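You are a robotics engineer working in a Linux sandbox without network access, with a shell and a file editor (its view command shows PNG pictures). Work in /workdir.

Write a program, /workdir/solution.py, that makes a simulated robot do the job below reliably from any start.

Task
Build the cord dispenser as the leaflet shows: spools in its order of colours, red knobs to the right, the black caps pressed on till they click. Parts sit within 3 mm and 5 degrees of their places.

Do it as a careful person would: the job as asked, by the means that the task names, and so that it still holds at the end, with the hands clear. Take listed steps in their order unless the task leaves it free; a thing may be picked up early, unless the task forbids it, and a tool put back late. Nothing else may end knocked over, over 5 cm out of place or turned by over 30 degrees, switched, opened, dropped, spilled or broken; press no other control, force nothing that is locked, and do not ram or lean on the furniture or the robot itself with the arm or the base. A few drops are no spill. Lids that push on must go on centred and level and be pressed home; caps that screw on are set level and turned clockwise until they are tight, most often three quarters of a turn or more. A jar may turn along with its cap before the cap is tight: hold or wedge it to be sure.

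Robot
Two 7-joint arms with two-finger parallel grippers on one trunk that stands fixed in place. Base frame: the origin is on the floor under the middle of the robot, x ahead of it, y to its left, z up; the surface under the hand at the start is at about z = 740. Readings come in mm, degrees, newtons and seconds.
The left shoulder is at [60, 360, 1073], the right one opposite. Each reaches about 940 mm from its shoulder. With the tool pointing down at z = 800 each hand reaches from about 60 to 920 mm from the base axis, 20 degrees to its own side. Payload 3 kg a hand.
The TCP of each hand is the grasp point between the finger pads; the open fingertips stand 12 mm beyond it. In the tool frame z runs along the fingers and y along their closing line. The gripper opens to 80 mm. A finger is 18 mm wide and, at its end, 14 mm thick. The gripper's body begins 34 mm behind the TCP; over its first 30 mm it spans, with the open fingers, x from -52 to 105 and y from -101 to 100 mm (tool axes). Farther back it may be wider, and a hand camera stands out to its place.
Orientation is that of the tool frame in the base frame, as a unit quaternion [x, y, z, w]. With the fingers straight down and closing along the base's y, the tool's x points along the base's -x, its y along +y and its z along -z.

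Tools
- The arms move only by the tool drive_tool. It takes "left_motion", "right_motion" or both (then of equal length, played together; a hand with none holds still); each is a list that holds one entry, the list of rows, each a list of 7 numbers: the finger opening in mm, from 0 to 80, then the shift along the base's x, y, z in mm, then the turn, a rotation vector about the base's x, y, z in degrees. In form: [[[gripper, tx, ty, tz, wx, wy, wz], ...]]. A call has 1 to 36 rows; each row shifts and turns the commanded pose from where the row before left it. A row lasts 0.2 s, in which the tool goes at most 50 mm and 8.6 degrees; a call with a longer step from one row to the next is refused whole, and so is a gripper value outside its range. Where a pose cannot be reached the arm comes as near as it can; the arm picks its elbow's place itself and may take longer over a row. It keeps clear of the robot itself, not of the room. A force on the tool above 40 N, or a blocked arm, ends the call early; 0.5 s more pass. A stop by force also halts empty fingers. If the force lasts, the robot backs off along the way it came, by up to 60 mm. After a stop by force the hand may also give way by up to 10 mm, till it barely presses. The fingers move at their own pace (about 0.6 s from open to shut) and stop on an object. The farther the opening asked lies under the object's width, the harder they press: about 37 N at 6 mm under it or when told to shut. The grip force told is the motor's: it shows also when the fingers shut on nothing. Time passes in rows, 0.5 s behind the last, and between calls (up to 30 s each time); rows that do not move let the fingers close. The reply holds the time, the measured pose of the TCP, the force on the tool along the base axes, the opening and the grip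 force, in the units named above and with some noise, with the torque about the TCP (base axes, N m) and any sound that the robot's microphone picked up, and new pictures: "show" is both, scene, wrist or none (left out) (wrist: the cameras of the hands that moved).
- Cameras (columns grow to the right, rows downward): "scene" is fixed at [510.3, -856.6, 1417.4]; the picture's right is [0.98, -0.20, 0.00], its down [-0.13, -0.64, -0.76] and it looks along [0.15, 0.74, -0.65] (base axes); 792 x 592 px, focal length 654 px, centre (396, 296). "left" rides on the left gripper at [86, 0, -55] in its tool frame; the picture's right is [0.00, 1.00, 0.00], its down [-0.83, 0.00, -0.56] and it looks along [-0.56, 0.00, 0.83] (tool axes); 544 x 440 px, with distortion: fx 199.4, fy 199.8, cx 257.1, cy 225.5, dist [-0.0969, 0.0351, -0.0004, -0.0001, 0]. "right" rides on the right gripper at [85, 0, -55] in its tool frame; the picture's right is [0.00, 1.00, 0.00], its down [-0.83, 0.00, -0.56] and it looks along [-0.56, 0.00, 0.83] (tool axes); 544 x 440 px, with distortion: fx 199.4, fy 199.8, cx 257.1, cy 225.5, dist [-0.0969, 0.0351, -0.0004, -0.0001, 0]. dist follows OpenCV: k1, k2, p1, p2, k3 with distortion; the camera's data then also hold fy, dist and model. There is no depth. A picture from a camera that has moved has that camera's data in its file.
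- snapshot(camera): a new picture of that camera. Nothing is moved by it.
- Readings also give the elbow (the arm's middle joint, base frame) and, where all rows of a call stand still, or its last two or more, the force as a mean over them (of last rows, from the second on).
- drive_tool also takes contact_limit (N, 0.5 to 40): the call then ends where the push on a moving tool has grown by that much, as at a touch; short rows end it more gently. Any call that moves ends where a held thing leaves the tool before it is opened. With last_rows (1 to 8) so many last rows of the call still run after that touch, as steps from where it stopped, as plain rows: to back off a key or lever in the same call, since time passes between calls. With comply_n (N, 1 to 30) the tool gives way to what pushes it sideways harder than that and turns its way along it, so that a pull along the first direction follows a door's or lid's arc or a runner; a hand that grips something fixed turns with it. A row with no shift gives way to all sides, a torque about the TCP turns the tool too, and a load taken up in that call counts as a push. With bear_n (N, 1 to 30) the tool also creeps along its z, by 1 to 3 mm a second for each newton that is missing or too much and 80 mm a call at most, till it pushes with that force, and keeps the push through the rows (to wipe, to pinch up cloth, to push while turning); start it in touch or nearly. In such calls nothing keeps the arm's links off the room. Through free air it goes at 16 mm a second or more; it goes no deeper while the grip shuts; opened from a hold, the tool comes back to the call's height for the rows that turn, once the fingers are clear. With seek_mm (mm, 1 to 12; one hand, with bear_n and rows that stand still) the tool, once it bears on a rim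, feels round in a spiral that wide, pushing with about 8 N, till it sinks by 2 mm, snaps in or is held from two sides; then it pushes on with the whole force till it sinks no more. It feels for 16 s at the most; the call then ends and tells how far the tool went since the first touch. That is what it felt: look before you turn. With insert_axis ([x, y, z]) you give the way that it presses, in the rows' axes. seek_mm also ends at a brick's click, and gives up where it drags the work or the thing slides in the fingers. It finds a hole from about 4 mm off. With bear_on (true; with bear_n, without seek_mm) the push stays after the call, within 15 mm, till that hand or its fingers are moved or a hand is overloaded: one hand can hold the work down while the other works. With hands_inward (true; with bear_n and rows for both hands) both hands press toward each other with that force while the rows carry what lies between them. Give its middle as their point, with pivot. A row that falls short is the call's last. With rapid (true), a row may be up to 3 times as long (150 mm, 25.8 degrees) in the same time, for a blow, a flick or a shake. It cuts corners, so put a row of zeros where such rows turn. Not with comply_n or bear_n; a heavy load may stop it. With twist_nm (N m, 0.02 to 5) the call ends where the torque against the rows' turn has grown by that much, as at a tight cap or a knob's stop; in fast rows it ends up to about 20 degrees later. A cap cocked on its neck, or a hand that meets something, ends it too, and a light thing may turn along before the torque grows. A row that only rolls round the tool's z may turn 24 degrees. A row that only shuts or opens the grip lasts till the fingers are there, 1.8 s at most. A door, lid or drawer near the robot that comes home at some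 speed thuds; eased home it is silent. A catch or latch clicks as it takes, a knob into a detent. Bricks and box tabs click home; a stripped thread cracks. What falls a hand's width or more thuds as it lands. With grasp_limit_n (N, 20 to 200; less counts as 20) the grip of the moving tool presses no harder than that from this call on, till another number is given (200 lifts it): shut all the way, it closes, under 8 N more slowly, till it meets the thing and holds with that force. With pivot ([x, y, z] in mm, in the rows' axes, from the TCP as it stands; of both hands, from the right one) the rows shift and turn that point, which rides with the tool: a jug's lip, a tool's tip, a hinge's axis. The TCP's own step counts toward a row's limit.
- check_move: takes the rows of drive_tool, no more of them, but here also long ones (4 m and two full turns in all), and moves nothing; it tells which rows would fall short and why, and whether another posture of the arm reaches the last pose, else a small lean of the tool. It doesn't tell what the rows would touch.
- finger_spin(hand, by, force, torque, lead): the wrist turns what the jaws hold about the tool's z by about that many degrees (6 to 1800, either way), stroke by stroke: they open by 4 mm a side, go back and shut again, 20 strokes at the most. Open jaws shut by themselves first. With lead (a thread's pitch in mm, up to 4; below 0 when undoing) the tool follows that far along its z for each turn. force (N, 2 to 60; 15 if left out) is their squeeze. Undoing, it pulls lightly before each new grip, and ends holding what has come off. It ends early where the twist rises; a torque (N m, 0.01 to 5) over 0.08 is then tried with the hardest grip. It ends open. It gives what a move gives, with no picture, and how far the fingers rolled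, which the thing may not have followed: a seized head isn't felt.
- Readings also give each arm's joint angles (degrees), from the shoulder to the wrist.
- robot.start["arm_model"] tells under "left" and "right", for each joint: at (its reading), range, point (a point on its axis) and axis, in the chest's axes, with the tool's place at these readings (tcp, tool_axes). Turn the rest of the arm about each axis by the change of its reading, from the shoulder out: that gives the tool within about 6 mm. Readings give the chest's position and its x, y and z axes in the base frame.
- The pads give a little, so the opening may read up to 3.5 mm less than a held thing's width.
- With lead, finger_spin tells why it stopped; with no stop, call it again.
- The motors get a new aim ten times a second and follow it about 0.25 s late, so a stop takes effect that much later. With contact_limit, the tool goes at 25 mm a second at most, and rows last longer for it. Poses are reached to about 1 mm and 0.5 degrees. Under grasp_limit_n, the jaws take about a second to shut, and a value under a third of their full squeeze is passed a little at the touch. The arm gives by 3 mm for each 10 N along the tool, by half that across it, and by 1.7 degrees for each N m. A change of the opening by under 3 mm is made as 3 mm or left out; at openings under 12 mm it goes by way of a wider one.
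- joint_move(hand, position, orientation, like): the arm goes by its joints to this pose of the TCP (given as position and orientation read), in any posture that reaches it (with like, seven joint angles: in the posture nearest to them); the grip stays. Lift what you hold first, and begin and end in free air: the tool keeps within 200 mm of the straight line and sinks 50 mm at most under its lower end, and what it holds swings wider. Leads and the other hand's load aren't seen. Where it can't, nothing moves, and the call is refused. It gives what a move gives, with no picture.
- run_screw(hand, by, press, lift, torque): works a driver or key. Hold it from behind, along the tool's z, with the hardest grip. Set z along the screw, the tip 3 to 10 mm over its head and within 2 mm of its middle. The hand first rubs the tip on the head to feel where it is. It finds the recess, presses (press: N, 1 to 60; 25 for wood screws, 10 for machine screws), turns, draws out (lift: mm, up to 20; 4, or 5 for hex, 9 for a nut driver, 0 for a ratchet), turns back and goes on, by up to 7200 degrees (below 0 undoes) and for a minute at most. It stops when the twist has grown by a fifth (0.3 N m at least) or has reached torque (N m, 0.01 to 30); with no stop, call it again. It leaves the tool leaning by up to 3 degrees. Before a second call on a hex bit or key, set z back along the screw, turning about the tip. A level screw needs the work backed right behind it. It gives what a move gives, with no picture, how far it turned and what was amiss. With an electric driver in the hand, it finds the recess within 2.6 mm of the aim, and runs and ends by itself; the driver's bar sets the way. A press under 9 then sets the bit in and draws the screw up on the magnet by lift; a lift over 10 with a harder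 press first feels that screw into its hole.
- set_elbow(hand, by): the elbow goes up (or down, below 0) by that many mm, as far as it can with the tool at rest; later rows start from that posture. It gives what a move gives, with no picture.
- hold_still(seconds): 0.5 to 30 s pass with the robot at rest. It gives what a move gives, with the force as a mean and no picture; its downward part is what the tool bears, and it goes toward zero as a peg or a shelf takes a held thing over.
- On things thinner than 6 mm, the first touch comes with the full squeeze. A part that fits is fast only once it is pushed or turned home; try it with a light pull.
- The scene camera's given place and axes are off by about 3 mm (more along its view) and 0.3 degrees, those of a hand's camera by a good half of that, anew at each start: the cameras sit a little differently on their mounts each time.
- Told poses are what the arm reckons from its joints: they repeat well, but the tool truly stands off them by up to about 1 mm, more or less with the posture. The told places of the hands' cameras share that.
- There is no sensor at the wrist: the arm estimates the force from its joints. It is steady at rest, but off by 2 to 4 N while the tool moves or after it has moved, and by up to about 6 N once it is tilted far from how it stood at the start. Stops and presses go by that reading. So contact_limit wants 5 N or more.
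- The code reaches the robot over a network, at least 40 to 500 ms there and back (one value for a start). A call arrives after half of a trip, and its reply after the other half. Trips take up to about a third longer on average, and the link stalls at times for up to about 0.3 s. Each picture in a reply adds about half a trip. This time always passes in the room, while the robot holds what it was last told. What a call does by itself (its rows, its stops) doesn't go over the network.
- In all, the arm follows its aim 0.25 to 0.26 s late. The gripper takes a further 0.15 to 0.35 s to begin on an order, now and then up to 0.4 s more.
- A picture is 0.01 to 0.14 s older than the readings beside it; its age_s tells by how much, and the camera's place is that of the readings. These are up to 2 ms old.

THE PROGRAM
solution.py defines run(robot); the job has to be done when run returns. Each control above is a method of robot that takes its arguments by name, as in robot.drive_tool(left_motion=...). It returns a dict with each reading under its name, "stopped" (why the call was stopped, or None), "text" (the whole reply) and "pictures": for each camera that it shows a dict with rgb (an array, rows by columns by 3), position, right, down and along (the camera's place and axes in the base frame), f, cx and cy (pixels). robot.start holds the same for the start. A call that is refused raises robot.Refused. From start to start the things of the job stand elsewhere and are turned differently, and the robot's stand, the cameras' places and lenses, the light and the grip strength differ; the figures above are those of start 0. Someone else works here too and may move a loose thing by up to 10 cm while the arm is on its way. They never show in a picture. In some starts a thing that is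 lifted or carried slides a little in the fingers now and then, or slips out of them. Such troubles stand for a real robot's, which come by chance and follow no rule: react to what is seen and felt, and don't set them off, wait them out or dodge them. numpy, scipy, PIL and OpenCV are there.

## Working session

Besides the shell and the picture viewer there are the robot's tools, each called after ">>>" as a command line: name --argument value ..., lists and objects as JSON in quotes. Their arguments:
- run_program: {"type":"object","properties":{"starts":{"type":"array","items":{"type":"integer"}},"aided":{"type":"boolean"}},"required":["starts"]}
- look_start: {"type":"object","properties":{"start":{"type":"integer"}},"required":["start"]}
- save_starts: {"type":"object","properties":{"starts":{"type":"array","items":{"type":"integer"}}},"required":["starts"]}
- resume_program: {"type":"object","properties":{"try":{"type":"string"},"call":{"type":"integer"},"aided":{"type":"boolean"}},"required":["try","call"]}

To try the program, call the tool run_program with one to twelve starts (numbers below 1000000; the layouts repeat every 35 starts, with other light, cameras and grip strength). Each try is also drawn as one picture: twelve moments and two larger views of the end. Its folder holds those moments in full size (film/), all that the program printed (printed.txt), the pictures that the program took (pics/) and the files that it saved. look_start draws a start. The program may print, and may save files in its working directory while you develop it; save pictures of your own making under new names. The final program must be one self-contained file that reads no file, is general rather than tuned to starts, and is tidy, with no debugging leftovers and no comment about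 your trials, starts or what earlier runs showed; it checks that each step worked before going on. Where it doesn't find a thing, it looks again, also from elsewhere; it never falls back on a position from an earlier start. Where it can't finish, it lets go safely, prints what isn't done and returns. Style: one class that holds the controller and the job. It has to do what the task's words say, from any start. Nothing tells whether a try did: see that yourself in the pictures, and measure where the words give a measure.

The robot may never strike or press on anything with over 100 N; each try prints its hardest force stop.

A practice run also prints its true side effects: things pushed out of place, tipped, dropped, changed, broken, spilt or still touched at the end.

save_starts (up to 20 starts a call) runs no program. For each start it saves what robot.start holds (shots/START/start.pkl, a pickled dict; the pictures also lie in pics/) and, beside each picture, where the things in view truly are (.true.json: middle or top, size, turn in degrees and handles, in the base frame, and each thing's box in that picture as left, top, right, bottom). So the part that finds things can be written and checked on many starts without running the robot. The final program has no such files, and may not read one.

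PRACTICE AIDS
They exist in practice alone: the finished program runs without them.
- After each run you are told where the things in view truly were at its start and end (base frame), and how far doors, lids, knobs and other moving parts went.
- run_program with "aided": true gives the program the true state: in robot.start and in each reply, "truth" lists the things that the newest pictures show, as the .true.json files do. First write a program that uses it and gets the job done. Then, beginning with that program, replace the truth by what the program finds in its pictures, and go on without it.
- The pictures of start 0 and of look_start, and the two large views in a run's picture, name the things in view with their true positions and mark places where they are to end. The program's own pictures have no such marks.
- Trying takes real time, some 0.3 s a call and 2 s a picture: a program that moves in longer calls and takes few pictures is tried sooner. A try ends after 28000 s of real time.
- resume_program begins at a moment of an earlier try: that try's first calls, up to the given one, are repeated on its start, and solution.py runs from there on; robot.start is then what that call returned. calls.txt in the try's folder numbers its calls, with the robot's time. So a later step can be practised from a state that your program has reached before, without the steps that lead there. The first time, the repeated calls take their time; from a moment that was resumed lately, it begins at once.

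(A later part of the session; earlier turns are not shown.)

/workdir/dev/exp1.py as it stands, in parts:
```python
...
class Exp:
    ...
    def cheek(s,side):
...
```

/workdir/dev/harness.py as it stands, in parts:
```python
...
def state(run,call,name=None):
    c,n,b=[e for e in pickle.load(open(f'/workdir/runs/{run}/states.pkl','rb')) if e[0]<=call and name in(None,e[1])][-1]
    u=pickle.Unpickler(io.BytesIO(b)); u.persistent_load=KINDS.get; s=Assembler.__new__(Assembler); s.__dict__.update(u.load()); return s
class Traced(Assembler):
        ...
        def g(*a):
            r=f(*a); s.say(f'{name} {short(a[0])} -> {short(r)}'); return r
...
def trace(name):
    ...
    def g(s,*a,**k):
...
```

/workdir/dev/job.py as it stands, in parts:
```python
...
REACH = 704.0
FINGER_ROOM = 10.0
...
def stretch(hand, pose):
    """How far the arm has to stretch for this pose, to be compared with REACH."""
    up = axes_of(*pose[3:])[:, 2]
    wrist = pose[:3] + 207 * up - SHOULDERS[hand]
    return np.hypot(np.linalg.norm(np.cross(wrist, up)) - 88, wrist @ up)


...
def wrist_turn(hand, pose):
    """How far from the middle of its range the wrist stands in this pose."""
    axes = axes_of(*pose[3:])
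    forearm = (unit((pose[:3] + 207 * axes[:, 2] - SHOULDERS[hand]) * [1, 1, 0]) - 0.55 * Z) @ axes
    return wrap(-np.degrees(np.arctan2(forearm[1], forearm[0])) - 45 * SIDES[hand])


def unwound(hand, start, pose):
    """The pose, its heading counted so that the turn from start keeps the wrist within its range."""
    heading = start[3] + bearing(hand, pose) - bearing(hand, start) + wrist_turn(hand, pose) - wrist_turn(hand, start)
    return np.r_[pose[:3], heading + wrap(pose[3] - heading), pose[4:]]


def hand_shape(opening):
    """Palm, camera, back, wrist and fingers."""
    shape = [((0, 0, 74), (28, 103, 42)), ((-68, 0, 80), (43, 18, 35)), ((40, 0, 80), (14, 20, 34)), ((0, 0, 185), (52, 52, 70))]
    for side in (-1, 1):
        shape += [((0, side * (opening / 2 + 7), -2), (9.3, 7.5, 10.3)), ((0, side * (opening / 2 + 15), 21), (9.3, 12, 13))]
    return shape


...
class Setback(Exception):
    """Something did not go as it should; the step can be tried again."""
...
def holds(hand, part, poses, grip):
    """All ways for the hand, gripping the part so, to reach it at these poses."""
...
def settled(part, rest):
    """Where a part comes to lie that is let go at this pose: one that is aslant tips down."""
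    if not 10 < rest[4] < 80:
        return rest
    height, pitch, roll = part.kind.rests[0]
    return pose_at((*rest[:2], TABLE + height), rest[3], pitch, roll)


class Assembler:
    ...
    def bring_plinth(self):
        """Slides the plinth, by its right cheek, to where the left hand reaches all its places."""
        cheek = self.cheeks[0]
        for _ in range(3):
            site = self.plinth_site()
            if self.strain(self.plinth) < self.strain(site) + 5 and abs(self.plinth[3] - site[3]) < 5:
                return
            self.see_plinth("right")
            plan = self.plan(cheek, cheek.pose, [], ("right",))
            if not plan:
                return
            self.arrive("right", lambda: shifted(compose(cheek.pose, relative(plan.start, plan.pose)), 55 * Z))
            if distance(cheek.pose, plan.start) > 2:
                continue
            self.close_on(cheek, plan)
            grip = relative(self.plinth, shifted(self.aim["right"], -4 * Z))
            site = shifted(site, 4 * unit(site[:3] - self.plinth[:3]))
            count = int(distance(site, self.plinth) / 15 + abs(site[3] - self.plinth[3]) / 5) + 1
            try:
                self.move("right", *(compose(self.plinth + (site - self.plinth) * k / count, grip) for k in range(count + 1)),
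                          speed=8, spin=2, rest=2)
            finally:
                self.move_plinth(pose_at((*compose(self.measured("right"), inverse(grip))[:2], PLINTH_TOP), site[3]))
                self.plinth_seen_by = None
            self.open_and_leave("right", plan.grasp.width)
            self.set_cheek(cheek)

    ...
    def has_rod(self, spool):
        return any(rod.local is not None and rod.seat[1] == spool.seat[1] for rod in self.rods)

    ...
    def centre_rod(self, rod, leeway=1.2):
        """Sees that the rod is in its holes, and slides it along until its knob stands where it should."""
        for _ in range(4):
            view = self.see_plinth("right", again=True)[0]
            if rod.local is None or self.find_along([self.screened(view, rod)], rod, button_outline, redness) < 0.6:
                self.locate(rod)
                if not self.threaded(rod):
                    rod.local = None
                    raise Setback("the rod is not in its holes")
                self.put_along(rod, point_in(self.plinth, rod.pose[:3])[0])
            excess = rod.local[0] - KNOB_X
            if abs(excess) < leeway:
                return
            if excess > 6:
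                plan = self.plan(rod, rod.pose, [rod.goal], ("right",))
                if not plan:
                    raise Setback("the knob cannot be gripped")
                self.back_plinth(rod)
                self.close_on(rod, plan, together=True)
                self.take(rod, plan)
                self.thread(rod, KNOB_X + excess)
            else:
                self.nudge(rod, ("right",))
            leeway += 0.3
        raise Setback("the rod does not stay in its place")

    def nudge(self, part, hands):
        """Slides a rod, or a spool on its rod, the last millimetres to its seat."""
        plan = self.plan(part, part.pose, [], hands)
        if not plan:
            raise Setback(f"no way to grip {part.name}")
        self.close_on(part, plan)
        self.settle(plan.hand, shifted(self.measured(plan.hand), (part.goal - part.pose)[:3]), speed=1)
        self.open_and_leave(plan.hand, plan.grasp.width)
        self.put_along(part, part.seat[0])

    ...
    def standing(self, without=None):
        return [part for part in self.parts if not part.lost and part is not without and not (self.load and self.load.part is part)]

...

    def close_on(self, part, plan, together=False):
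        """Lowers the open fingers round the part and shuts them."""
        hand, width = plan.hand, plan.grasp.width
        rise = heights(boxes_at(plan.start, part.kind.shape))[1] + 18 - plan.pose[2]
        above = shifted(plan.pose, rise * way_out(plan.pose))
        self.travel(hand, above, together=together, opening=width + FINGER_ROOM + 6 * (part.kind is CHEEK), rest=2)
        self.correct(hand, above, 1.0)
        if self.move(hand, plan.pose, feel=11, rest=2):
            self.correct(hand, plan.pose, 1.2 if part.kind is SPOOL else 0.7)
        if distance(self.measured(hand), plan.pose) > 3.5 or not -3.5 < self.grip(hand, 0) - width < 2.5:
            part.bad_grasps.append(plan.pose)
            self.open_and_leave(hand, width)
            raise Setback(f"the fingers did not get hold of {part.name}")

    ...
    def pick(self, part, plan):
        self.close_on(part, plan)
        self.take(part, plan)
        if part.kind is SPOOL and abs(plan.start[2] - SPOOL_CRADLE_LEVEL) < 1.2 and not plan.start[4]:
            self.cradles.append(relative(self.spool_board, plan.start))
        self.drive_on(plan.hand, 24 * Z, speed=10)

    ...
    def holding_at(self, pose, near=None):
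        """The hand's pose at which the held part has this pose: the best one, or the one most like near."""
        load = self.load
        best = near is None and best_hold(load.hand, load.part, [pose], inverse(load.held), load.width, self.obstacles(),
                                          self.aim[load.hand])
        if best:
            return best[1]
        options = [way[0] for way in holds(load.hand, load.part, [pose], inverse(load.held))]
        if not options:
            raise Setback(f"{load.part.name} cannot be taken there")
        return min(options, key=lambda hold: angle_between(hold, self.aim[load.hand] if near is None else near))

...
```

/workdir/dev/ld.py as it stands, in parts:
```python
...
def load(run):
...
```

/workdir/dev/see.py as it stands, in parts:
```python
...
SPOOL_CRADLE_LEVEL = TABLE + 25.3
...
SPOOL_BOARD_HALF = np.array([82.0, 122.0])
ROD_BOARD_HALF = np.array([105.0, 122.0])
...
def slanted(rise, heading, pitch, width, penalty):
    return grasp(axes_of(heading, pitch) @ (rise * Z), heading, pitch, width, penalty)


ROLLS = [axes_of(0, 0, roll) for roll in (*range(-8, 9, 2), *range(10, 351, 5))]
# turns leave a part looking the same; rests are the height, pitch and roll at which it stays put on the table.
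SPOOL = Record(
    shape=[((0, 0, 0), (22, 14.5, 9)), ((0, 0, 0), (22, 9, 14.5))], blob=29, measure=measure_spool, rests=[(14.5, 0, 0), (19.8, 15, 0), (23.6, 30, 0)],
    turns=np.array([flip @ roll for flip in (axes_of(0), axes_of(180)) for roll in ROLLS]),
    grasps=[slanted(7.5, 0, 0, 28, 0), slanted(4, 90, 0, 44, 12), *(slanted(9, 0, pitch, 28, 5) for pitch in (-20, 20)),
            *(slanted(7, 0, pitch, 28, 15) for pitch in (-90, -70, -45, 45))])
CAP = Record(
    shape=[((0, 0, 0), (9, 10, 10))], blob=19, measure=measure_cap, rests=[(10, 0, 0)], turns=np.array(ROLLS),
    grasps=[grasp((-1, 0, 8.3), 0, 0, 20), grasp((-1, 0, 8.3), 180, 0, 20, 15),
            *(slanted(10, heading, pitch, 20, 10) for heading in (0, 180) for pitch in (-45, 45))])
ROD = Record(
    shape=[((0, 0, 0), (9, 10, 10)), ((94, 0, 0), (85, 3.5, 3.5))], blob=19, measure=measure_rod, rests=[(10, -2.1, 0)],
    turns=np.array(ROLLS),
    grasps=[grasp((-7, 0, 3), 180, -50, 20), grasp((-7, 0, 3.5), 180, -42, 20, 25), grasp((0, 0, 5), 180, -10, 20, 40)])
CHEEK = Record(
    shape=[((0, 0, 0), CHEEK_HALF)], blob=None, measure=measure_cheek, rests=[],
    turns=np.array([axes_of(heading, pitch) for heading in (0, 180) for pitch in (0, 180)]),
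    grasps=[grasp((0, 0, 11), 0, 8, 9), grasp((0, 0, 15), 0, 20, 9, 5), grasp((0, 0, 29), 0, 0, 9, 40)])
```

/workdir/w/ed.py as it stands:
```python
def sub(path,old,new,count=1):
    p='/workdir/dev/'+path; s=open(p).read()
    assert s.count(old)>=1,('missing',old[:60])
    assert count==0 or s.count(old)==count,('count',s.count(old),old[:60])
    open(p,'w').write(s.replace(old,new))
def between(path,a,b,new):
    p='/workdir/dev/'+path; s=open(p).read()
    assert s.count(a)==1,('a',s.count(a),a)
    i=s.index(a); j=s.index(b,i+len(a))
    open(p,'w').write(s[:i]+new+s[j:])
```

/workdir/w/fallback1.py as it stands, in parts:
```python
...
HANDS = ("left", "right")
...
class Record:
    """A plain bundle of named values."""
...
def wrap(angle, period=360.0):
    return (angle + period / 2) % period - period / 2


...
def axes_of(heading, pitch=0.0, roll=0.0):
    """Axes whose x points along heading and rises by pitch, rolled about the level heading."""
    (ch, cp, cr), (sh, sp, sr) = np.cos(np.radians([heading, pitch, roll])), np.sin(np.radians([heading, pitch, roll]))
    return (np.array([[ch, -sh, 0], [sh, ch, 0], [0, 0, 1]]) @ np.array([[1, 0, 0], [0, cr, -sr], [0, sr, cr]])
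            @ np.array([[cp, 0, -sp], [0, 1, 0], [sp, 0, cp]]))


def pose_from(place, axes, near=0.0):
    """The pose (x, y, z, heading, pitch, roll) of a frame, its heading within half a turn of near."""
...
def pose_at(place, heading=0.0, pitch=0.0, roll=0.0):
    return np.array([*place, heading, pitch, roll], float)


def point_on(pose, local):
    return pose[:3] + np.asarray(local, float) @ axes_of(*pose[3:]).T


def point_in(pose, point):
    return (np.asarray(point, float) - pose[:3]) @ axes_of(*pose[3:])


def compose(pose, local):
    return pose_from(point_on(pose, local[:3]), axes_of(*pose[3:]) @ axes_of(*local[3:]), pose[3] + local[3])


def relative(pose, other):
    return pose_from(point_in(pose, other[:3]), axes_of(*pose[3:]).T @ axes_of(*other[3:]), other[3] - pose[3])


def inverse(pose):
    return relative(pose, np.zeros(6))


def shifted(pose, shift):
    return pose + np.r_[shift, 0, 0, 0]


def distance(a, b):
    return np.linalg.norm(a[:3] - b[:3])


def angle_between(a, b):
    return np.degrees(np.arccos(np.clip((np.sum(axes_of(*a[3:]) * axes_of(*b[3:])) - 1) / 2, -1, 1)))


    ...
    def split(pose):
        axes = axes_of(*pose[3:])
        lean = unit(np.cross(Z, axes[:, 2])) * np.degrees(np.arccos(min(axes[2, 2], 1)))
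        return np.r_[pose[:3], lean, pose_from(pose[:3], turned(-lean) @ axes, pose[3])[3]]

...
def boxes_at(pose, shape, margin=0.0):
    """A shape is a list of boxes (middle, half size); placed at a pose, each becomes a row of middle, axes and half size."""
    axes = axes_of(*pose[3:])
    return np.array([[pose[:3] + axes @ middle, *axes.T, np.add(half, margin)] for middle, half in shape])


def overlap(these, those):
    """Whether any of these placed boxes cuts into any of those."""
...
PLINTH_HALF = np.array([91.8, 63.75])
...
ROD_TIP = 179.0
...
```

View /workdir/w/a.png

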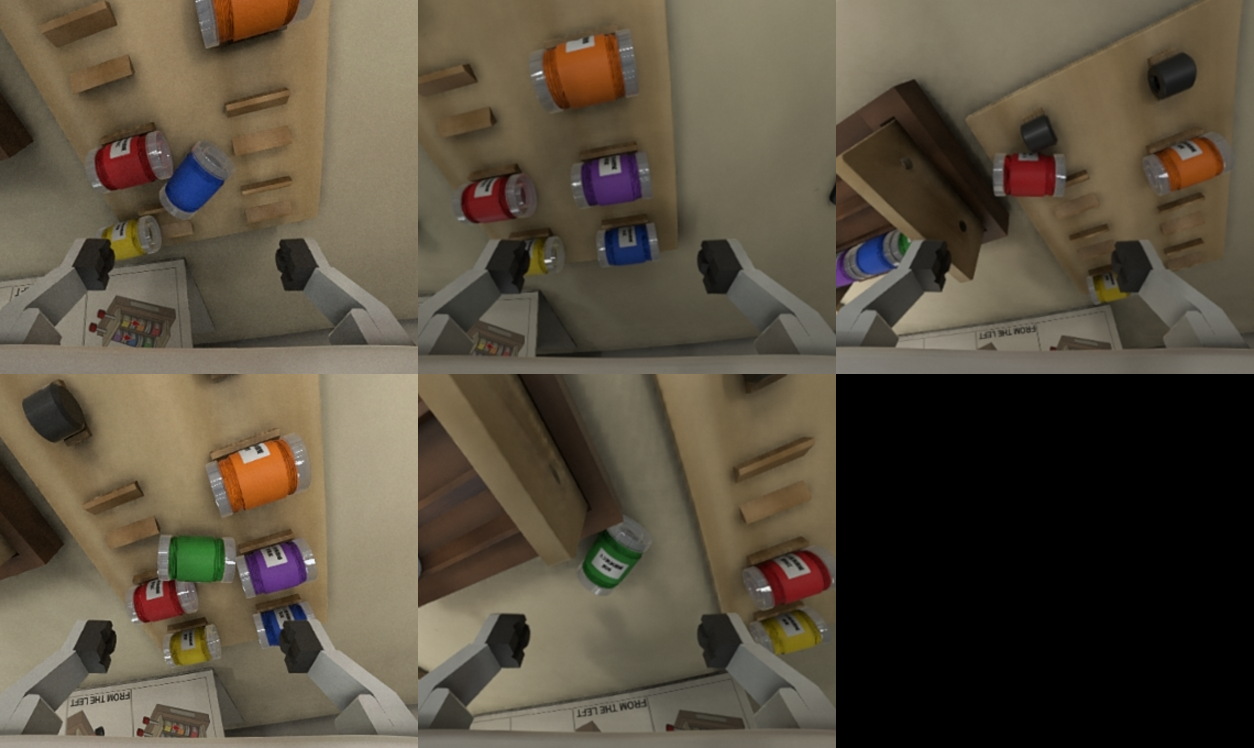

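```bash
cd /workdir/w && cp -r ../dev ../dev_ctx5 && cat > e1.py <<'E'
from ed import *
between('job.py','def holds(hand','def settled(','''def holds(hand, part, poses, grip, roll=9.0):
    """All ways for the hand, gripping the part so and rolled by no more than roll, to reach it at these poses."""
    frames = axes_of(*poses[0][3:]) @ part.kind.turns @ axes_of(*grip[3:])
    for turn in part.kind.turns[(np.abs(frames[:, 2, 1]) < np.sin(np.radians(roll))) & (frames[:, 2, 2] > 0.45)]:
        way = [pose_from(pose[:3] + axes @ grip[:3], axes @ axes_of(*grip[3:]))
               for pose in poses for axes in [axes_of(*pose[3:]) @ turn]]
        if all(stretch(hand, hold) < REACH and abs(wrist_turn(hand, hold)) < 150 for hold in way):
            yield way


def best_hold(hand, part, poses, grip, opening, obstacles, coming=None, roll=9.0):
    """The cost and the hand's pose, at the first of these poses of the part, of the best hold that is free at them all."""
    def cost(way):
        hold = way[0]
        failures = sum(distance(hold, bad) < 8 and angle_between(hold, bad) < 15 for bad in part.bad_grasps)
        turn = 0 if coming is None else abs(unwound(hand, coming, hold)[3] - coming[3])
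        return abs(hold[4]) / 2 + abs(hold[5]) + abs(wrist_turn(hand, hold)) / 25 + turn / 15 + 30 * failures

    for way in sorted(holds(hand, part, poses, grip, roll), key=cost):
        if not any(overlap(boxes_at(hold, hand_shape(opening)), obstacles) for hold in way):
            return cost(way), way[0]
    return None


''')
between('job.py','    def plan(self, part','    def resting_places','''    def grips(self, part, start, hands, tight=False, hopeful=False):
        """The free ways to grip the part at start. Tight ones may brush what stands about; hopeful leaves out what is roughly known."""
        obstacles = self.obstacles(lambda mate: mate is part or hopeful and mate.rough)
        room, roll = (2.0, 25.0) if tight else (FINGER_ROOM, 9.0)
        grips = []
        for (rank, hand), grasp in product(enumerate(hands), part.kind.grasps + part.kind.spare_grasps * tight):
            hold = best_hold(hand, part, [start], grasp.pose, grasp.width + room, obstacles, roll=roll)
            if hold:
                roomy = not overlap(boxes_at(hold[1], hand_shape(grasp.width + FINGER_ROOM)), obstacles)
                grips.append(Record(cost=hold[0] + grasp.penalty + 20 * rank + 25 * (not roomy), hand=hand, grasp=grasp, start=start,
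                                    pose=hold[1], opening=grasp.width + (FINGER_ROOM if roomy else 6)))
        return sorted(grips, key=lambda grip: grip.cost)

    def best_grip(self, part, grips, goals):
        """The best of these grips with which the part can also be brought to all the goals."""
        obstacles, best = self.obstacles(lambda mate: mate is part or mate.rough and distance(mate.pose, goals[0]) > 90), (np.inf, None)
        for grip in grips:
            there = grip.cost < best[0] and best_hold(grip.hand, part, goals, grip.grasp.pose, grip.grasp.width + FINGER_ROOM,
                                                      obstacles, grip.pose)
            if there and grip.cost + there[0] < best[0]:
                best = grip.cost + there[0], grip
        return best[1]

    def plan(self, part, start, goals, hands):
        return self.best_grip(part, self.grips(part, start, hands), goals or [start])

''')
E
echo
```

```text
(no output)
```

```bash
cd /workdir/w && cat > e1.py <<'E'
from ed import *
between('job.py','def holds(hand','def settled(','''def holds(hand, part, poses, grip, roll=9.0):
    """All ways for the hand, gripping the part so and rolled by less than roll, to reach it at these poses."""
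    frames = axes_of(*poses[0][3:]) @ part.kind.turns @ axes_of(*grip[3:])
    for turn in part.kind.turns[(np.abs(frames[:, 2, 1]) < np.sin(np.radians(roll))) & (frames[:, 2, 2] > 0.45)]:
        way = [pose_from(pose[:3] + axes @ grip[:3], axes @ axes_of(*grip[3:]))
               for pose in poses for axes in [axes_of(*pose[3:]) @ turn]]
        if all(stretch(hand, hold) < REACH and abs(wrist_turn(hand, hold)) < 150 for hold in way):
            yield way


def best_hold(hand, part, poses, grip, opening, obstacles, coming=None, roll=9.0):
    """The cost and the hand's pose, at the first of these poses of the part, of the best hold that is free at them all."""
    def cost(way):
        hold = way[0]
        failures = sum(distance(hold, bad) < 8 and angle_between(hold, bad) < 15 for bad in part.bad_grasps)
        turn = 0 if coming is None else abs(unwound(hand, coming, hold)[3] - coming[3])
        return abs(hold[4]) / 2 + abs(hold[5]) + abs(wrist_turn(hand, hold)) / 25 + turn / 15 + 30 * failures

    for way in sorted(holds(hand, part, poses, grip, roll), key=cost):
        if not any(overlap(boxes_at(hold, hand_shape(opening)), obstacles) for hold in way):
            return cost(way), way[0]
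    return None


''')
between('job.py','    def plan(self, part','    def close_on','''    def grips(self, part, start, hands, tight=False, hopeful=False):
        """The free ways to grip the part at start.

        Tight ones may brush what stands about; hopeful ones disregard what is only roughly known.
        """
        obstacles, grips = self.obstacles(lambda mate: mate is part or hopeful and mate.rough), []
        for (rank, hand), grasp in product(enumerate(hands), part.kind.grasps + part.kind.spare_grasps * tight):
            hold = best_hold(hand, part, [start], grasp.pose, grasp.width + FINGER_ROOM, obstacles, roll=9 + 16 * tight)
            squeezed = tight and not hold and best_hold(hand, part, [start], grasp.pose, grasp.width + 2, obstacles, roll=25)
            if hold or squeezed:
                cost, pose = hold or squeezed
                grips.append(Record(cost=cost + grasp.penalty + 20 * rank + 25 * (not hold), hand=hand, grasp=grasp, start=start,
                                    pose=pose, opening=grasp.width + (FINGER_ROOM if hold else 6)))
        return sorted(grips, key=lambda grip: grip.cost)

    def best_grip(self, part, grips, goals):
        """The best of these grips with which the part can be brought to all the goals."""
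        obstacles, least, best = self.obstacles(lambda mate: mate is part), np.inf, None
        for grip in grips:
            hold = grip.cost < least and best_hold(grip.hand, part, goals, grip.grasp.pose, grip.grasp.width + FINGER_ROOM,
                                                   obstacles, grip.pose)
            if hold and grip.cost + hold[0] < least:
                least, best = grip.cost + hold[0], grip
        return best

    def plan(self, part, goals, hands, **options):
        return self.best_grip(part, self.grips(part, part.pose, hands, **options), goals or [part.pose])

    def resting_places(self, part):
        """Free poses in which the part can be left to be gripped anew: empty cradles, then open places on the table."""
        if part.kind is SPOOL:
            cradles = [compose(self.spool_board, cradle) for cradle in self.cradles]
            yield from sorted((cradle for cradle in cradles if all(distance(cradle, mate.pose) > 35 for mate in self.standing())),
                              key=lambda cradle: distance(cradle, part.pose))
        obstacles = self.obstacles(lambda mate: mate is part, table=False)
        places = [point_on(self.table, (x, y, 0)) for x in range(70, 330, 35) for y in range(-560, 360, 35)]
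        places = [place for place in places if min(stretch(hand, pose_at(place)) for hand in HANDS) < REACH - 10]
        places.sort(key=lambda place: distance(place, part.pose) + distance(place, self.plinth))
        for margin, (height, pitch, roll) in product((45, 22), part.kind.rests):
            poses = (pose_at(place + height * Z, self.table[3] + turn, pitch, roll) for place in places for turn in (0, 180, 90, -90))
            yield from islice((pose for pose in poses if not overlap(boxes_at(pose, part.kind.shape, margin), obstacles)), 24)

    def relay(self, part, tight, useful=lambda rest: True):
        """Takes the part to a useful resting place, if it can."""
        grips = self.grips(part, part.pose, sorted(HANDS, key=lambda hand: stretch(hand, pose_at(part.pose[:3]))), tight)
        for rest in self.resting_places(part) if grips else ():
            grip = self.best_grip(part, grips, [rest])
            if grip and useful(settled(part, rest)):
                self.pick(part, grip)
                self.set_down(rest)
                return True
        return False

    def fetch(self, part, hands, seats, located=False):
        """Picks the part up so that it can go to these poses on the plinth; if need be, it first moves it or its neighbours."""
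        def leads_on(rest):
            return self.best_grip(part, self.grips(part, rest, hands), goals)

        for attempt in range(5):
            if attempt or not located:
                self.locate(part)
            goals = [compose(self.plinth, seat) for seat in seats]
            if not self.plan(part, goals, hands) and self.plan(part, goals, hands, tight=True, hopeful=True):
                for mate in self.neighbours(part, 90):
                    if mate.rough:
                        self.locate(mate)
            for tight in (False, True):
                grip = self.plan(part, goals, hands, tight=tight)
                if grip:
                    self.pick(part, grip)
                    return grip.hand
                if self.relay(part, tight, leads_on):
                    break
            else:
                if not self.relay(part, True, lambda rest: distance(rest, part.pose) > 30):
                    self.make_room(part)
        raise Setback(f"no way to grip {part.name}")

    def neighbours(self, part, reach):
        return sorted((mate for mate in self.standing(part) if distance(mate.pose, part.pose) < reach),
                      key=lambda mate: distance(mate.pose, part.pose))

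    def make_room(self, part):
        """Moves away the nearest loose spool or cap that can be gripped."""
        for mate in self.neighbours(part, 75):
            if mate.kind is SPOOL and not (mate.local is not None and self.has_rod(mate)) or mate.kind is CAP and mate.local is None:
                self.locate(mate)
                if self.relay(mate, True, lambda rest: distance(rest, part.pose) > 70):
                    return
        raise Setback(f"no way to grip {part.name}")

''')
sub('job.py','self.plan(cheek, cheek.pose, [], ("right",))','self.plan(cheek, [], ("right",))')
sub('job.py','self.plan(rod, rod.pose, [rod.goal], ("right",))','self.plan(rod, [rod.goal], ("right",))')
sub('job.py','self.plan(part, part.pose, [], hands)','self.plan(part, [], hands, tight=True)')
sub('job.py','opening=width + FINGER_ROOM + 6 * (part.kind is CHEEK)','opening=min(plan.opening + 6 * (part.kind is CHEEK), 80)')
sub('job.py','''inverse(load.held), load.width, self.obstacles(),
                                          self.aim[load.hand])''','''inverse(load.held), load.width + FINGER_ROOM,
                                          self.obstacles(), self.aim[load.hand])''')
sub('job.py','''        if part.kind is SPOOL and abs(plan.start[2] - SPOOL_CRADLE_LEVEL) < 1.2 and not plan.start[4]:
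            self.cradles.append(relative(self.spool_board, plan.start))
''','''        cradle = relative(self.spool_board, plan.start)
        if part.kind is SPOOL and np.abs([plan.start[2] - SPOOL_CRADLE_LEVEL, abs(cradle[0]) - 40, wrap(cradle[3], 180)]).max() < 6:
            self.cradles.append(cradle)
''')
between('see.py','SPOOL = Record(','ROD = Record(','''SPOOL = Record(
    shape=[((0, 0, 0), (22, 14.5, 9)), ((0, 0, 0), (22, 9, 14.5))], blob=29, measure=measure_spool,
    rests=[(14.5, 0, 0), (22.3, 90, 0)],
    turns=np.array([flip @ roll for flip in (axes_of(0), axes_of(180)) for roll in ROLLS]),
    grasps=[slanted(7.5, 0, 0, 28, 0), slanted(4, 90, 0, 44, 12), *(slanted(9, 0, pitch, 28, 5) for pitch in (-20, 20)),
            *(slanted(7, 0, pitch, 28, 15) for pitch in (-90, -60, -45, -30, 30, 45, 60))],
    spare_grasps=[slanted(11, 90, 0, 44, 20), slanted(18, 0, -90, 28, 20),
                  *(grasp((x, 0, 9), 0, pitch, 28, 20) for x in (-14, 14) for pitch in (0, -25, 25))])
CAP = Record(
    shape=[((0, 0, 0), (9, 10, 10))], blob=19, measure=measure_cap, rests=[(10, 0, 0), (13.2, 30, 0), (13.2, -30, 0)],
    turns=np.array(ROLLS),
    grasps=[grasp((-1, 0, 8.3), 0, 0, 20), grasp((-1, 0, 8.3), 180, 0, 20, 15),
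            *(slanted(10, heading, pitch, 20, 10) for heading in (0, 180) for pitch in (-45, 45))],
    spare_grasps=[*(slanted(8.3, heading, 0, 18, 15) for heading in (-90, 90)),
                  *(slanted(9, heading, pitch, 20, 15) for heading in (0, 180) for pitch in (-90, -20, 20))])
''')
sub('see.py','''grasp((0, 0, 5), 180, -10, 20, 40)])''','''grasp((0, 0, 5), 180, -10, 20, 40)],
    spare_grasps=[grasp((-5, 0, 7.5), 180, -50, 20), grasp((0, 0, 8), 0, 0, 20, 10),
                  *(grasp((x, 0, 7), heading, 0, 7, 10) for x in (30, 55, 80, 105) for heading in (0, 180))])''')
sub('see.py','''grasp((0, 0, 29), 0, 0, 9, 40)])''','''grasp((0, 0, 29), 0, 0, 9, 40)], spare_grasps=[])''')
sub('job.py','if not 10 < rest[4] < 80:','if not 10 < abs(rest[4]) < 80:')
E
python3 e1.py
cat > bench.py <<'E'
"""Offline: random resting poses of a dropped part, and whether fetch finds a route."""
import sys,time,collections; sys.path.insert(0,'/workdir/dev')
from harness import *
class Sim(Assembler):
    def locate(s,part): part.rough=False
    def pick(s,part,g): s.did.append(f'{part.name[4:7]}:{g.hand[0]}{g.grasp.pose[[0,2,3,4]].astype(int)}{"T" if g.opening<g.grasp.width+9 else ""}'); s.p=part; part.local=None
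    def set_down(s,rest): s.p.pose=settled(s.p,rest); s.did.append(f'>{rest.astype(int)}')
def level(s,p,r):
    for b,half,top in ((s.plinth,PLINTH_HALF,775),(s.spool_board,SPOOL_BOARD_HALF,750.8 if r>12 else 748),(s.rod_board,ROD_BOARD_HALF,748)):
        if (np.abs(point_in(b,p[:3])[:2])<half).all(): return top+r
    return 740+r
def drop(s,part,rng):
    ob=s.obstacles(lambda m:m is part,table=False); a=part.pose[:3].copy(); b=(part.goal if part.goal is not None else s.plinth)[:3]
    while 1:
        stand=rng.random()<{id(SPOOL):0.12,id(CAP):0.3}.get(id(part.kind),0)
        r=(22.3 if stand else 14.5) if part.kind is SPOOL else 9 if stand else 10
        p=pose_at(a+(b-a)*rng.random()+rng.normal(0,30,3),rng.uniform(-180,180),rng.choice([90,-90])*stand-2.1*(part.kind is ROD)); p[2]=level(s,p,r)
        hit=lambda p: overlap(boxes_at(p,part.kind.shape,-0.6),ob)
        if hit(p) or point_in(s.table,p[:3])[0]<20: continue
        if rng.random()<0.7:
            w=axes_of(p[3])[:,1]*rng.choice([-1,1])
            for _ in range(40):
                if hit(shifted(p,w)): break
                p=shifted(p,w)
        if abs(level(s,p,r)-p[2])<1 and point_in(s.table,p[:3])[0]>15: return p
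def main(kind,n,seed=0):
    rng=np.random.default_rng(seed); cnt=collections.Counter(); t0=time.time()
    runs=['033_start%d'%i for i in (4,5,8,9,10,11,12)]
    for i in range(n):
        run=runs[i%7]; calls=[]
        for l in open(f'/workdir/runs/{run}/trace.txt'):
            if ' fetch ' in l and kind in l: calls.append((int(l.split()[0]),'the '+' '.join(l.split()[3:5])))
        call,name=calls[rng.integers(len(calls))]
        s=state(run,call,'fetch'); s.__class__=Sim; s.did=[]; part=next(p for p in s.parts if p.name==name)
        for p in s.standing():
            if p.rough and p.kind in(SPOOL,CAP): p.pose[3:]=s.spool_board[3:]; p.pose[2]=765.3 if p.kind is SPOOL else 761
        part.pose=p=drop(s,part,rng)
        hands,seats={'spool':(HANDS,[part.seat]),'cap':(('left',),None),'rod':(('right',),None)}[kind]
        if kind=='cap': seats=[shifted(part.seat,-2*X),shifted(part.seat,-20*X)]
        if kind=='rod': seats=[part.seat,shifted(part.seat,(ROD_TIP+28)*X)]
        t=time.time()
        try: s.fetch(part,hands,seats); r=f'ok{len(s.did)//2}'
        except Setback: r='FAIL'
        cnt[r]+=1
        if r=='FAIL' or '-v' in sys.argv: print(i,run,call,name,p,'plinth',point_in(s.plinth,p[:3])[:2],'board',point_in(s.spool_board,p[:3])[:2],r,' '.join(s.did)[:150],f'{time.time()-t:.1f}s')
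    print(cnt,f'{time.time()-t0:.0f}s')
if __name__=='__main__': main(sys.argv[1],int(sys.argv[2]))
E
python3 bench.py spool 100
```

```text
23 033_start8 71 the purple spool [ 772.8  -24.5  754.5 -125.2    0.     0. ] plinth [-0.2 87.9] board [194.5 -17.2] FAIL  1.2s
30 033_start8 54 the green spool [799.7  33.  754.5  -8.7   0.    0. ] plinth [-57.7 114.2] board [137.    9.7] FAIL  1.4s
58 033_start8 86 the blue spool [938.3 271.6 754.5  33.2   0.    0. ] plinth [-298.3  250. ] board [-101.6  148.3] FAIL  0.6s
65 033_start8 137 the yellow spool [764.3  -2.2 762.3 168.6  90.    0. ] plinth [-22.2  79.1] board [172.2 -25.7] FAIL gre:l[0 7 0 0] >[754 130 765  90   0   0] blu:l[0 7 0 0] >[817 130 765  90   0   0] 5.9s
75 033_start11 55 the green spool [ 716.5   64.8  765.3 -124.7    0.     0. ] plinth [-136.3   51.9] board [ 55.2 -73.5] FAIL  2.2s
Counter({'ok0': 57, 'ok1': 37, 'FAIL': 5, 'ok2': 1}) 78s
```

```bash
cd /workdir/w && cat > why.py <<'E'
import sys; sys.path.insert(0,'/workdir/dev')
from harness import *
def why(s,part,hand,poses,gs=None,room=2,roll=25,n=1):
    names=['spoolboard','rodboard','leaflet','plinth','table']+[p.name[4:] for p in s.standing() if p is not part for _ in p.kind.shape]
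    ob=s.obstacles(lambda m:m is part)
    for g in gs or part.kind.grasps+part.kind.spare_grasps:
        ways=list(holds(hand,part,poses,g.pose,roll)); res=[]
        for way in ways:
            hits={(['palm','cam','back','wrist','f','fu','f','fu'][i],n) for h in way for i,b in enumerate(boxes_at(h,hand_shape(g.width+room))) for n,o in zip(names,ob) if overlap(b[None],o[None])}
            res.append((len(hits),abs(way[0][4])+abs(way[0][5]),way[0],hits))
        res.sort(key=lambda r:r[:2])
        print(' grasp',g.pose[[0,2,3,4]],len(ways),'ways',*(f'{r[2][3:]} {r[3]}' for r in res[:n]))
E
cat > a.py <<'E'
from why import *
for run,call,c,p in (('033_start8',71,'purple',[772.8,-24.5,754.5,-125.2,0,0]),('033_start8',54,'green',[799.7,33,754.5,-8.7,0,0]),('033_start11',55,'green',[716.5,64.8,765.3,-124.7,0,0])):
    s=state(run,call,'fetch'); part=s.spools[c]; print(s.plinth,s.table,s.leaflet)
    why(s,part,'left',[np.array(p)])
E
python3 a.py | cut -c1-170
```

```text
[684.9 -23.6 768.1 -90.7   0.    0. ] [580.   0. 740.   0.   0.   0.] [ 945.  -128.6  740.     0.   -30.     0. ]
 grasp [0.  7.5 0.  0. ] 9 ways [-125.2    0.     8. ] {('fu', 'plinth'), ('palm', 'green spool'), ('f', 'plinth'), ('palm', 'left cheek')}
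 grasp [ 0.  4. 90.  0.] 17 ways [144.8 -10.   -0. ] {('fu', 'plinth'), ('back', 'green spool'), ('palm', 'right cheek'), ('f', 'plinth')}
 grasp [  3.1   8.5   0.  -20. ] 7 ways [-125.2  -20.     8. ] {('fu', 'plinth'), ('palm', 'green spool'), ('f', 'plinth'), ('palm', 'left cheek')}
 grasp [-3.1  8.5  0.  20. ] 4 ways [-125.2   20.    15. ] {('fu', 'plinth'), ('palm', 'green spool'), ('palm', 'plinth'), ('f', 'plinth'), ('palm', 'left cheek')}
 grasp [  7.   0.   0. -90.] 0 ways
 grasp [  6.1   3.5   0.  -60. ] 0 ways
 grasp [  4.9   4.9   0.  -45. ] 2 ways [-125.2  -45.    15. ] {('palm', 'right cheek'), ('fu', 'plinth'), ('palm', 'green spool'), ('palm', 'plinth'), ('f', 'plinth'), (
 grasp [  3.5   6.1   0.  -30. ] 5 ways [-125.2  -30.    10. ] {('fu', 'plinth'), ('palm', 'green spool'), ('palm', 'plinth'), ('f', 'plinth'), ('back', 'right cheek')}
 grasp [-3.5  6.1  0.  30. ] 1 ways [-125.2   30.    20. ] {('fu', 'plinth'), ('palm', 'green spool'), ('palm', 'plinth'), ('f', 'plinth'), ('palm', 'table'), ('palm', 'l
 grasp [-4.9  4.9  0.  45. ] 0 ways
 grasp [-6.1  3.5  0.  60. ] 0 ways
 grasp [ 0. 11. 90.  0.] 19 ways [144.8  -8.   -0. ] {('f', 'plinth'), ('palm', 'right cheek')}
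 grasp [ 18.   0.   0. -90.] 0 ways
 grasp [-14.   9.   0.   0.] 8 ways [-125.2    0.    10. ] {('fu', 'plinth'), ('palm', 'green spool'), ('palm', 'left cheek')}
 grasp [-14.   9.   0. -25.] 7 ways [-125.2  -25.     8. ] {('fu', 'plinth'), ('palm', 'green spool'), ('palm', 'plinth'), ('f', 'plinth'), ('palm', 'left cheek')}
 grasp [-14.   9.   0.  25.] 1 ways [-125.2   25.    20. ] {('fu', 'plinth'), ('palm', 'green spool'), ('palm', 'plinth'), ('f', 'table'), ('palm', 'left cheek')}
 grasp [14.  9.  0.  0.] 8 ways [-125.2    0.     8. ] {('fu', 'plinth'), ('palm', 'green spool'), ('f', 'plinth'), ('palm', 'left cheek')}
 grasp [ 14.   9.   0. -25.] 6 ways [-125.2  -25.     8. ] {('fu', 'plinth'), ('palm', 'green spool'), ('palm', 'plinth'), ('f', 'plinth'), ('back', 'right cheek')}
 grasp [14.  9.  0. 25.] 2 ways [-125.2   25.    15. ] {('fu', 'plinth'), ('fu', 'green spool'), ('palm', 'green spool'), ('palm', 'plinth'), ('f', 'plinth'), ('palm', 'l
[684.9 -23.4 768.3 -90.6   0.    0. ] [580.   0. 740.   0.   0.   0.] [ 945.  -128.6  740.     0.   -30.     0. ]
 grasp [0.  7.5 0.  0. ] 0 ways
 grasp [ 0.  4. 90.  0.] 0 ways
 grasp [  3.1   8.5   0.  -20. ] 16 ways [171.3 -20.    0. ] {('back', 'left cheek')}
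 grasp [-3.1  8.5  0.  20. ] 16 ways [-8.7 20.   0. ] {('cam', 'plinth'), ('cam', 'left cheek')}
 grasp [  7.   0.   0. -90.] 0 ways
 grasp [  6.1   3.5   0.  -60. ] 16 ways [171.3 -60.    0. ] {('wrist', 'left cheek'), ('palm', 'plinth'), ('palm', 'left cheek'), ('back', 'plinth'), ('back', 'table'), 
 grasp [  4.9   4.9   0.  -45. ] 16 ways [171.3 -45.    0. ] {('wrist', 'left cheek'), ('palm', 'plinth'), ('palm', 'left cheek'), ('back', 'plinth'), ('back', 'left chee
 grasp [  3.5   6.1   0.  -30. ] 16 ways [171.3 -30.    0. ] {('back', 'left cheek'), ('palm', 'left cheek')}
 grasp [-3.5  6.1  0.  30. ] 16 ways [-8.7 30.   0. ] {('cam', 'plinth'), ('cam', 'left cheek'), ('palm', 'left cheek')}
 grasp [-4.9  4.9  0.  45. ] 16 ways [-8.7 45.   0. ] {('cam', 'left cheek'), ('wrist', 'left cheek'), ('palm', 'plinth'), ('palm', 'left cheek'), ('cam', 'plinth'), ('ca
 grasp [-6.1  3.5  0.  60. ] 14 ways [-8.7 60.   0. ] {('cam', 'left cheek'), ('wrist', 'left cheek'), ('palm', 'plinth'), ('palm', 'left cheek'), ('cam', 'plinth'), ('ca
 grasp [ 0. 11. 90.  0.] 0 ways
 grasp [ 18.   0.   0. -90.] 0 ways
 grasp [-14.   9.   0.   0.] 3 ways [ -8.7   0.  -15. ] {('palm', 'red spool'), ('cam', 'left cheek')}
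 grasp [-14.   9.   0. -25.] 16 ways [171.3 -25.    0. ] {('back', 'left cheek')}
 grasp [-14.   9.   0.  25.] 16 ways [-8.7 25.   0. ] {('cam', 'plinth'), ('cam', 'left cheek'), ('palm', 'left cheek')}
 grasp [14.  9.  0.  0.] 2 ways [171.3   0.   15. ] {('back', 'left cheek'), ('palm', 'red spool')}
 grasp [ 14.   9.   0. -25.] 16 ways [171.3 -25.    0. ] {('back', 'left cheek'), ('palm', 'left cheek')}
 grasp [14.  9.  0. 25.] 16 ways [-8.7 25.   0. ] {('cam', 'plinth'), ('cam', 'left cheek')}
[662.7 -70.8 767.7 -90.8   0.    0. ] [580.   0. 740.   0.   0.   0.] [ 945.  -211.2  740.     0.   -30.     0. ]
 grasp [0.  7.5 0.  0. ] 29 ways [-124.7    0.     0. ] {('f', 'first cap')}
 grasp [ 0.  4. 90.  0.] 36 ways [-34.7   0.    0. ] {('palm', 'left cheek')}
 grasp [  3.1   8.5   0.  -20. ] 29 ways [ 55.3 -20.    0. ] {('f', 'first cap')}
 grasp [-3.1  8.5  0.  20. ] 27 ways [-124.7   20.     0. ] {('f', 'first cap')}
 grasp [  7.   0.   0. -90.] 0 ways
 grasp [  6.1   3.5   0.  -60. ] 21 ways [-124.7  -60.     0. ] {('palm', 'plinth'), ('f', 'first cap'), ('palm', 'left cheek'), ('fu', 'first cap'), ('back', 'plinth'), 
 grasp [  4.9   4.9   0.  -45. ] 26 ways [ 55.3 -45.    4. ] {('palm', 'red spool'), ('f', 'first cap')}
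 grasp [  3.5   6.1   0.  -30. ] 29 ways [ 55.3 -30.    0. ] {('f', 'first cap')}
 grasp [-3.5  6.1  0.  30. ] 21 ways [-124.7   30.     0. ] {('cam', 'orange spool'), ('cam', 'purple spool'), ('f', 'first cap')}
 grasp [-4.9  4.9  0.  45. ] 13 ways [-124.7   45.     0. ] {('cam', 'orange spool'), ('cam', 'purple spool'), ('palm', 'red spool'), ('f', 'first cap'), ('cam', 'spoolbo
 grasp [-6.1  3.5  0.  60. ] 6 ways [-124.7   60.     8. ] {('cam', 'orange spool'), ('cam', 'purple spool'), ('palm', 'orange spool'), ('palm', 'red spool'), ('f', 'firs
 grasp [ 0. 11. 90.  0.] 36 ways [-34.7   0.    0. ] {('palm', 'left cheek')}
 grasp [ 18.   0.   0. -90.] 0 ways
 grasp [-14.   9.   0.   0.] 29 ways [-124.7    0.     0. ] {('f', 'first cap')}
 grasp [-14.   9.   0. -25.] 29 ways [ 55.3 -25.    0. ] {('f', 'first cap')}
 grasp [-14.   9.   0.  25.] 24 ways [-124.7   25.     0. ] {('cam', 'orange spool'), ('cam', 'purple spool'), ('f', 'first cap')}
 grasp [14.  9.  0.  0.] 29 ways [-124.7    0.     0. ] {('f', 'first cap')}
 grasp [ 14.   9.   0. -25.] 29 ways [ 55.3 -25.    0. ] {('f', 'first cap')}
 grasp [14.  9.  0. 25.] 26 ways [-124.7   25.     0. ] {('cam', 'orange spool'), ('f', 'first cap')}
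```

```bash
cd /workdir/w && python3 - <<'E'
from ed import *
sub('see.py','''*(grasp((x, 0, 9), 0, pitch, 28, 20) for x in (-14, 14) for pitch in (0, -25, 25))])''','''*(grasp((x, 0, 9), 0, pitch, 28, 20) for x in (-13, 13) for pitch in (0, -25, 25)),
                  *(grasp((x, 0, 9), 0, 0, 29, 45) for x in (-22, 22))])''')
E
python3 bench.py cap 50 | cut -c1-250; python3 bench.py rod 40 | cut -c1-250
```

```text
1 033_start5 219 the second cap [ 671.5   76.4  749.  -169.8   90.     0. ] plinth [-134.5    8. ] board [ 93.6 -68.5] FAIL  1.5s
12 033_start11 227 the first cap [751.1  50.1 758.  -27.9   0.    0. ] plinth [-122.    86.5] board [ 69.9 -38.9] FAIL  1.4s
13 033_start12 302 the second cap [605.5   0.3 750.  123.8   0.    0. ] plinth [-119.4  -10.6] board [  69.7 -134.5] FAIL  0.7s
20 033_start12 262 the first cap [ 577.3  -10.8  750.  -115.5    0.     0. ] plinth [-108.   -38.4] board [  80.8 -162.7] FAIL  0.8s
27 033_start12 302 the second cap [ 585.6  -14.   750.  -155.7    0.     0. ] plinth [-104.9  -30.2] board [  84.  -154.4] FAIL  0.9s
29 033_start5 219 the second cap [659.8 -33.9 785.   16.5   0.    0. ] plinth [-24.   -2.5] board [203.9 -80.2] FAIL  0.8s
37 033_start8 232 the first cap [651.3  82.2 749.   31.1  90.    0. ] plinth [-104.9  -34.8] board [  87.8 -138.7] FAIL  0.9s
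42 033_start4 219 the first cap [649.1  54.8 750.   -0.4   0.    0. ] plinth [-124.4  -14. ] board [  63.2 -142.9] FAIL  0.8s
46 033_start10 234 the second cap [733.1  76.4 750.  114.3   0.    0. ] plinth [-110.7   53.4] board [93.6 -6.9] FAIL  0.6s
Counter({'ok1': 24, 'ok0': 16, 'FAIL': 9, 'ok2': 1}) 25s
9 033_start8 183 the first rod [ 687.2 -176.5  750.   154.5   -2.1    0. ] plinth [153.1   4. ] board [ 346.5 -102.8] FAIL  0.7s
16 033_start8 183 the first rod [ 717.7 -383.4  758.   -14.3   -2.1    0. ] plinth [359.7  36.6] board [553.4 -72.3] FAIL fir:r[105   7   0   0] >[ 685 -175  750    0   -2    0] fir:r[105   7   0   0] >[ 650 -175  750  180   -2    0] fir:r[105   7   
20 033_start12 212 the first rod [ 566.5 -283.3  750.  -146.2   -2.1    0. ] plinth [164.5 -45.3] board [ 353.3 -173.5] FAIL fir:r[105   7 180   0] >[ 600 -280  750    0   -2    0] fir:r[105   7   0   0] >[ 635 -280  750    0   -2    0] fir:r[105   7
22 033_start5 165 the second rod [ 658.7 -215.1  750.    26.8   -2.1    0. ] plinth [156.9  -1.8] board [385.1 -81.3] FAIL  0.5s
23 033_start8 183 the first rod [ 713.2 -403.6  758.   -87.8   -2.1    0. ] plinth [380.   32.4] board [573.6 -76.8] FAIL fir:r[105   7   0   0] >[ 685 -175  750    0   -2    0] fir:r[105   7   0   0] >[ 650 -175  750  180   -2    0] fir:r[105   7   
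24 033_start9 163 the first rod [ 646.8 -339.6  750.    92.7   -2.1    0. ] plinth [317.4 -32.4] board [ 509.6 -143.2] FAIL fir:r[105   7   0   0] >[ 650 -175  750  180   -2    0] fir:r[105   7   0   0] >[ 685 -175  750    0   -2    0] fir:r[80  7  0
26 033_start11 179 the first rod [ 698.9 -212.7  750.   174.    -2.1    0. ] plinth [142.4  38.2] board [332.7 -91.1] FAIL  0.7s
27 033_start12 212 the first rod [ 631.8 -325.   750.  -140.5   -2.1    0. ] plinth [205.1  20.8] board [ 395.  -108.2] FAIL fir:r[105   7 180   0] >[ 635 -280  750    0   -2    0] fir:r[105   7   0   0] >[ 600 -280  750    0   -2    0] fir:r[105   7
37 033_start8 208 the second rod [ 715.6 -179.9  750.    24.5   -2.1    0. ] plinth [156.2  33.9] board [349.9 -74.4] FAIL sec:r[80  7  0  0]T >[ 685 -175  750    0   -2    0] sec:r[80  7  0  0] >[ 720 -175  750    0   -2    0] sec:r[80  7  0  0] >[ 
Counter({'ok0': 27, 'FAIL': 9, 'ok1': 4}) 64s
```

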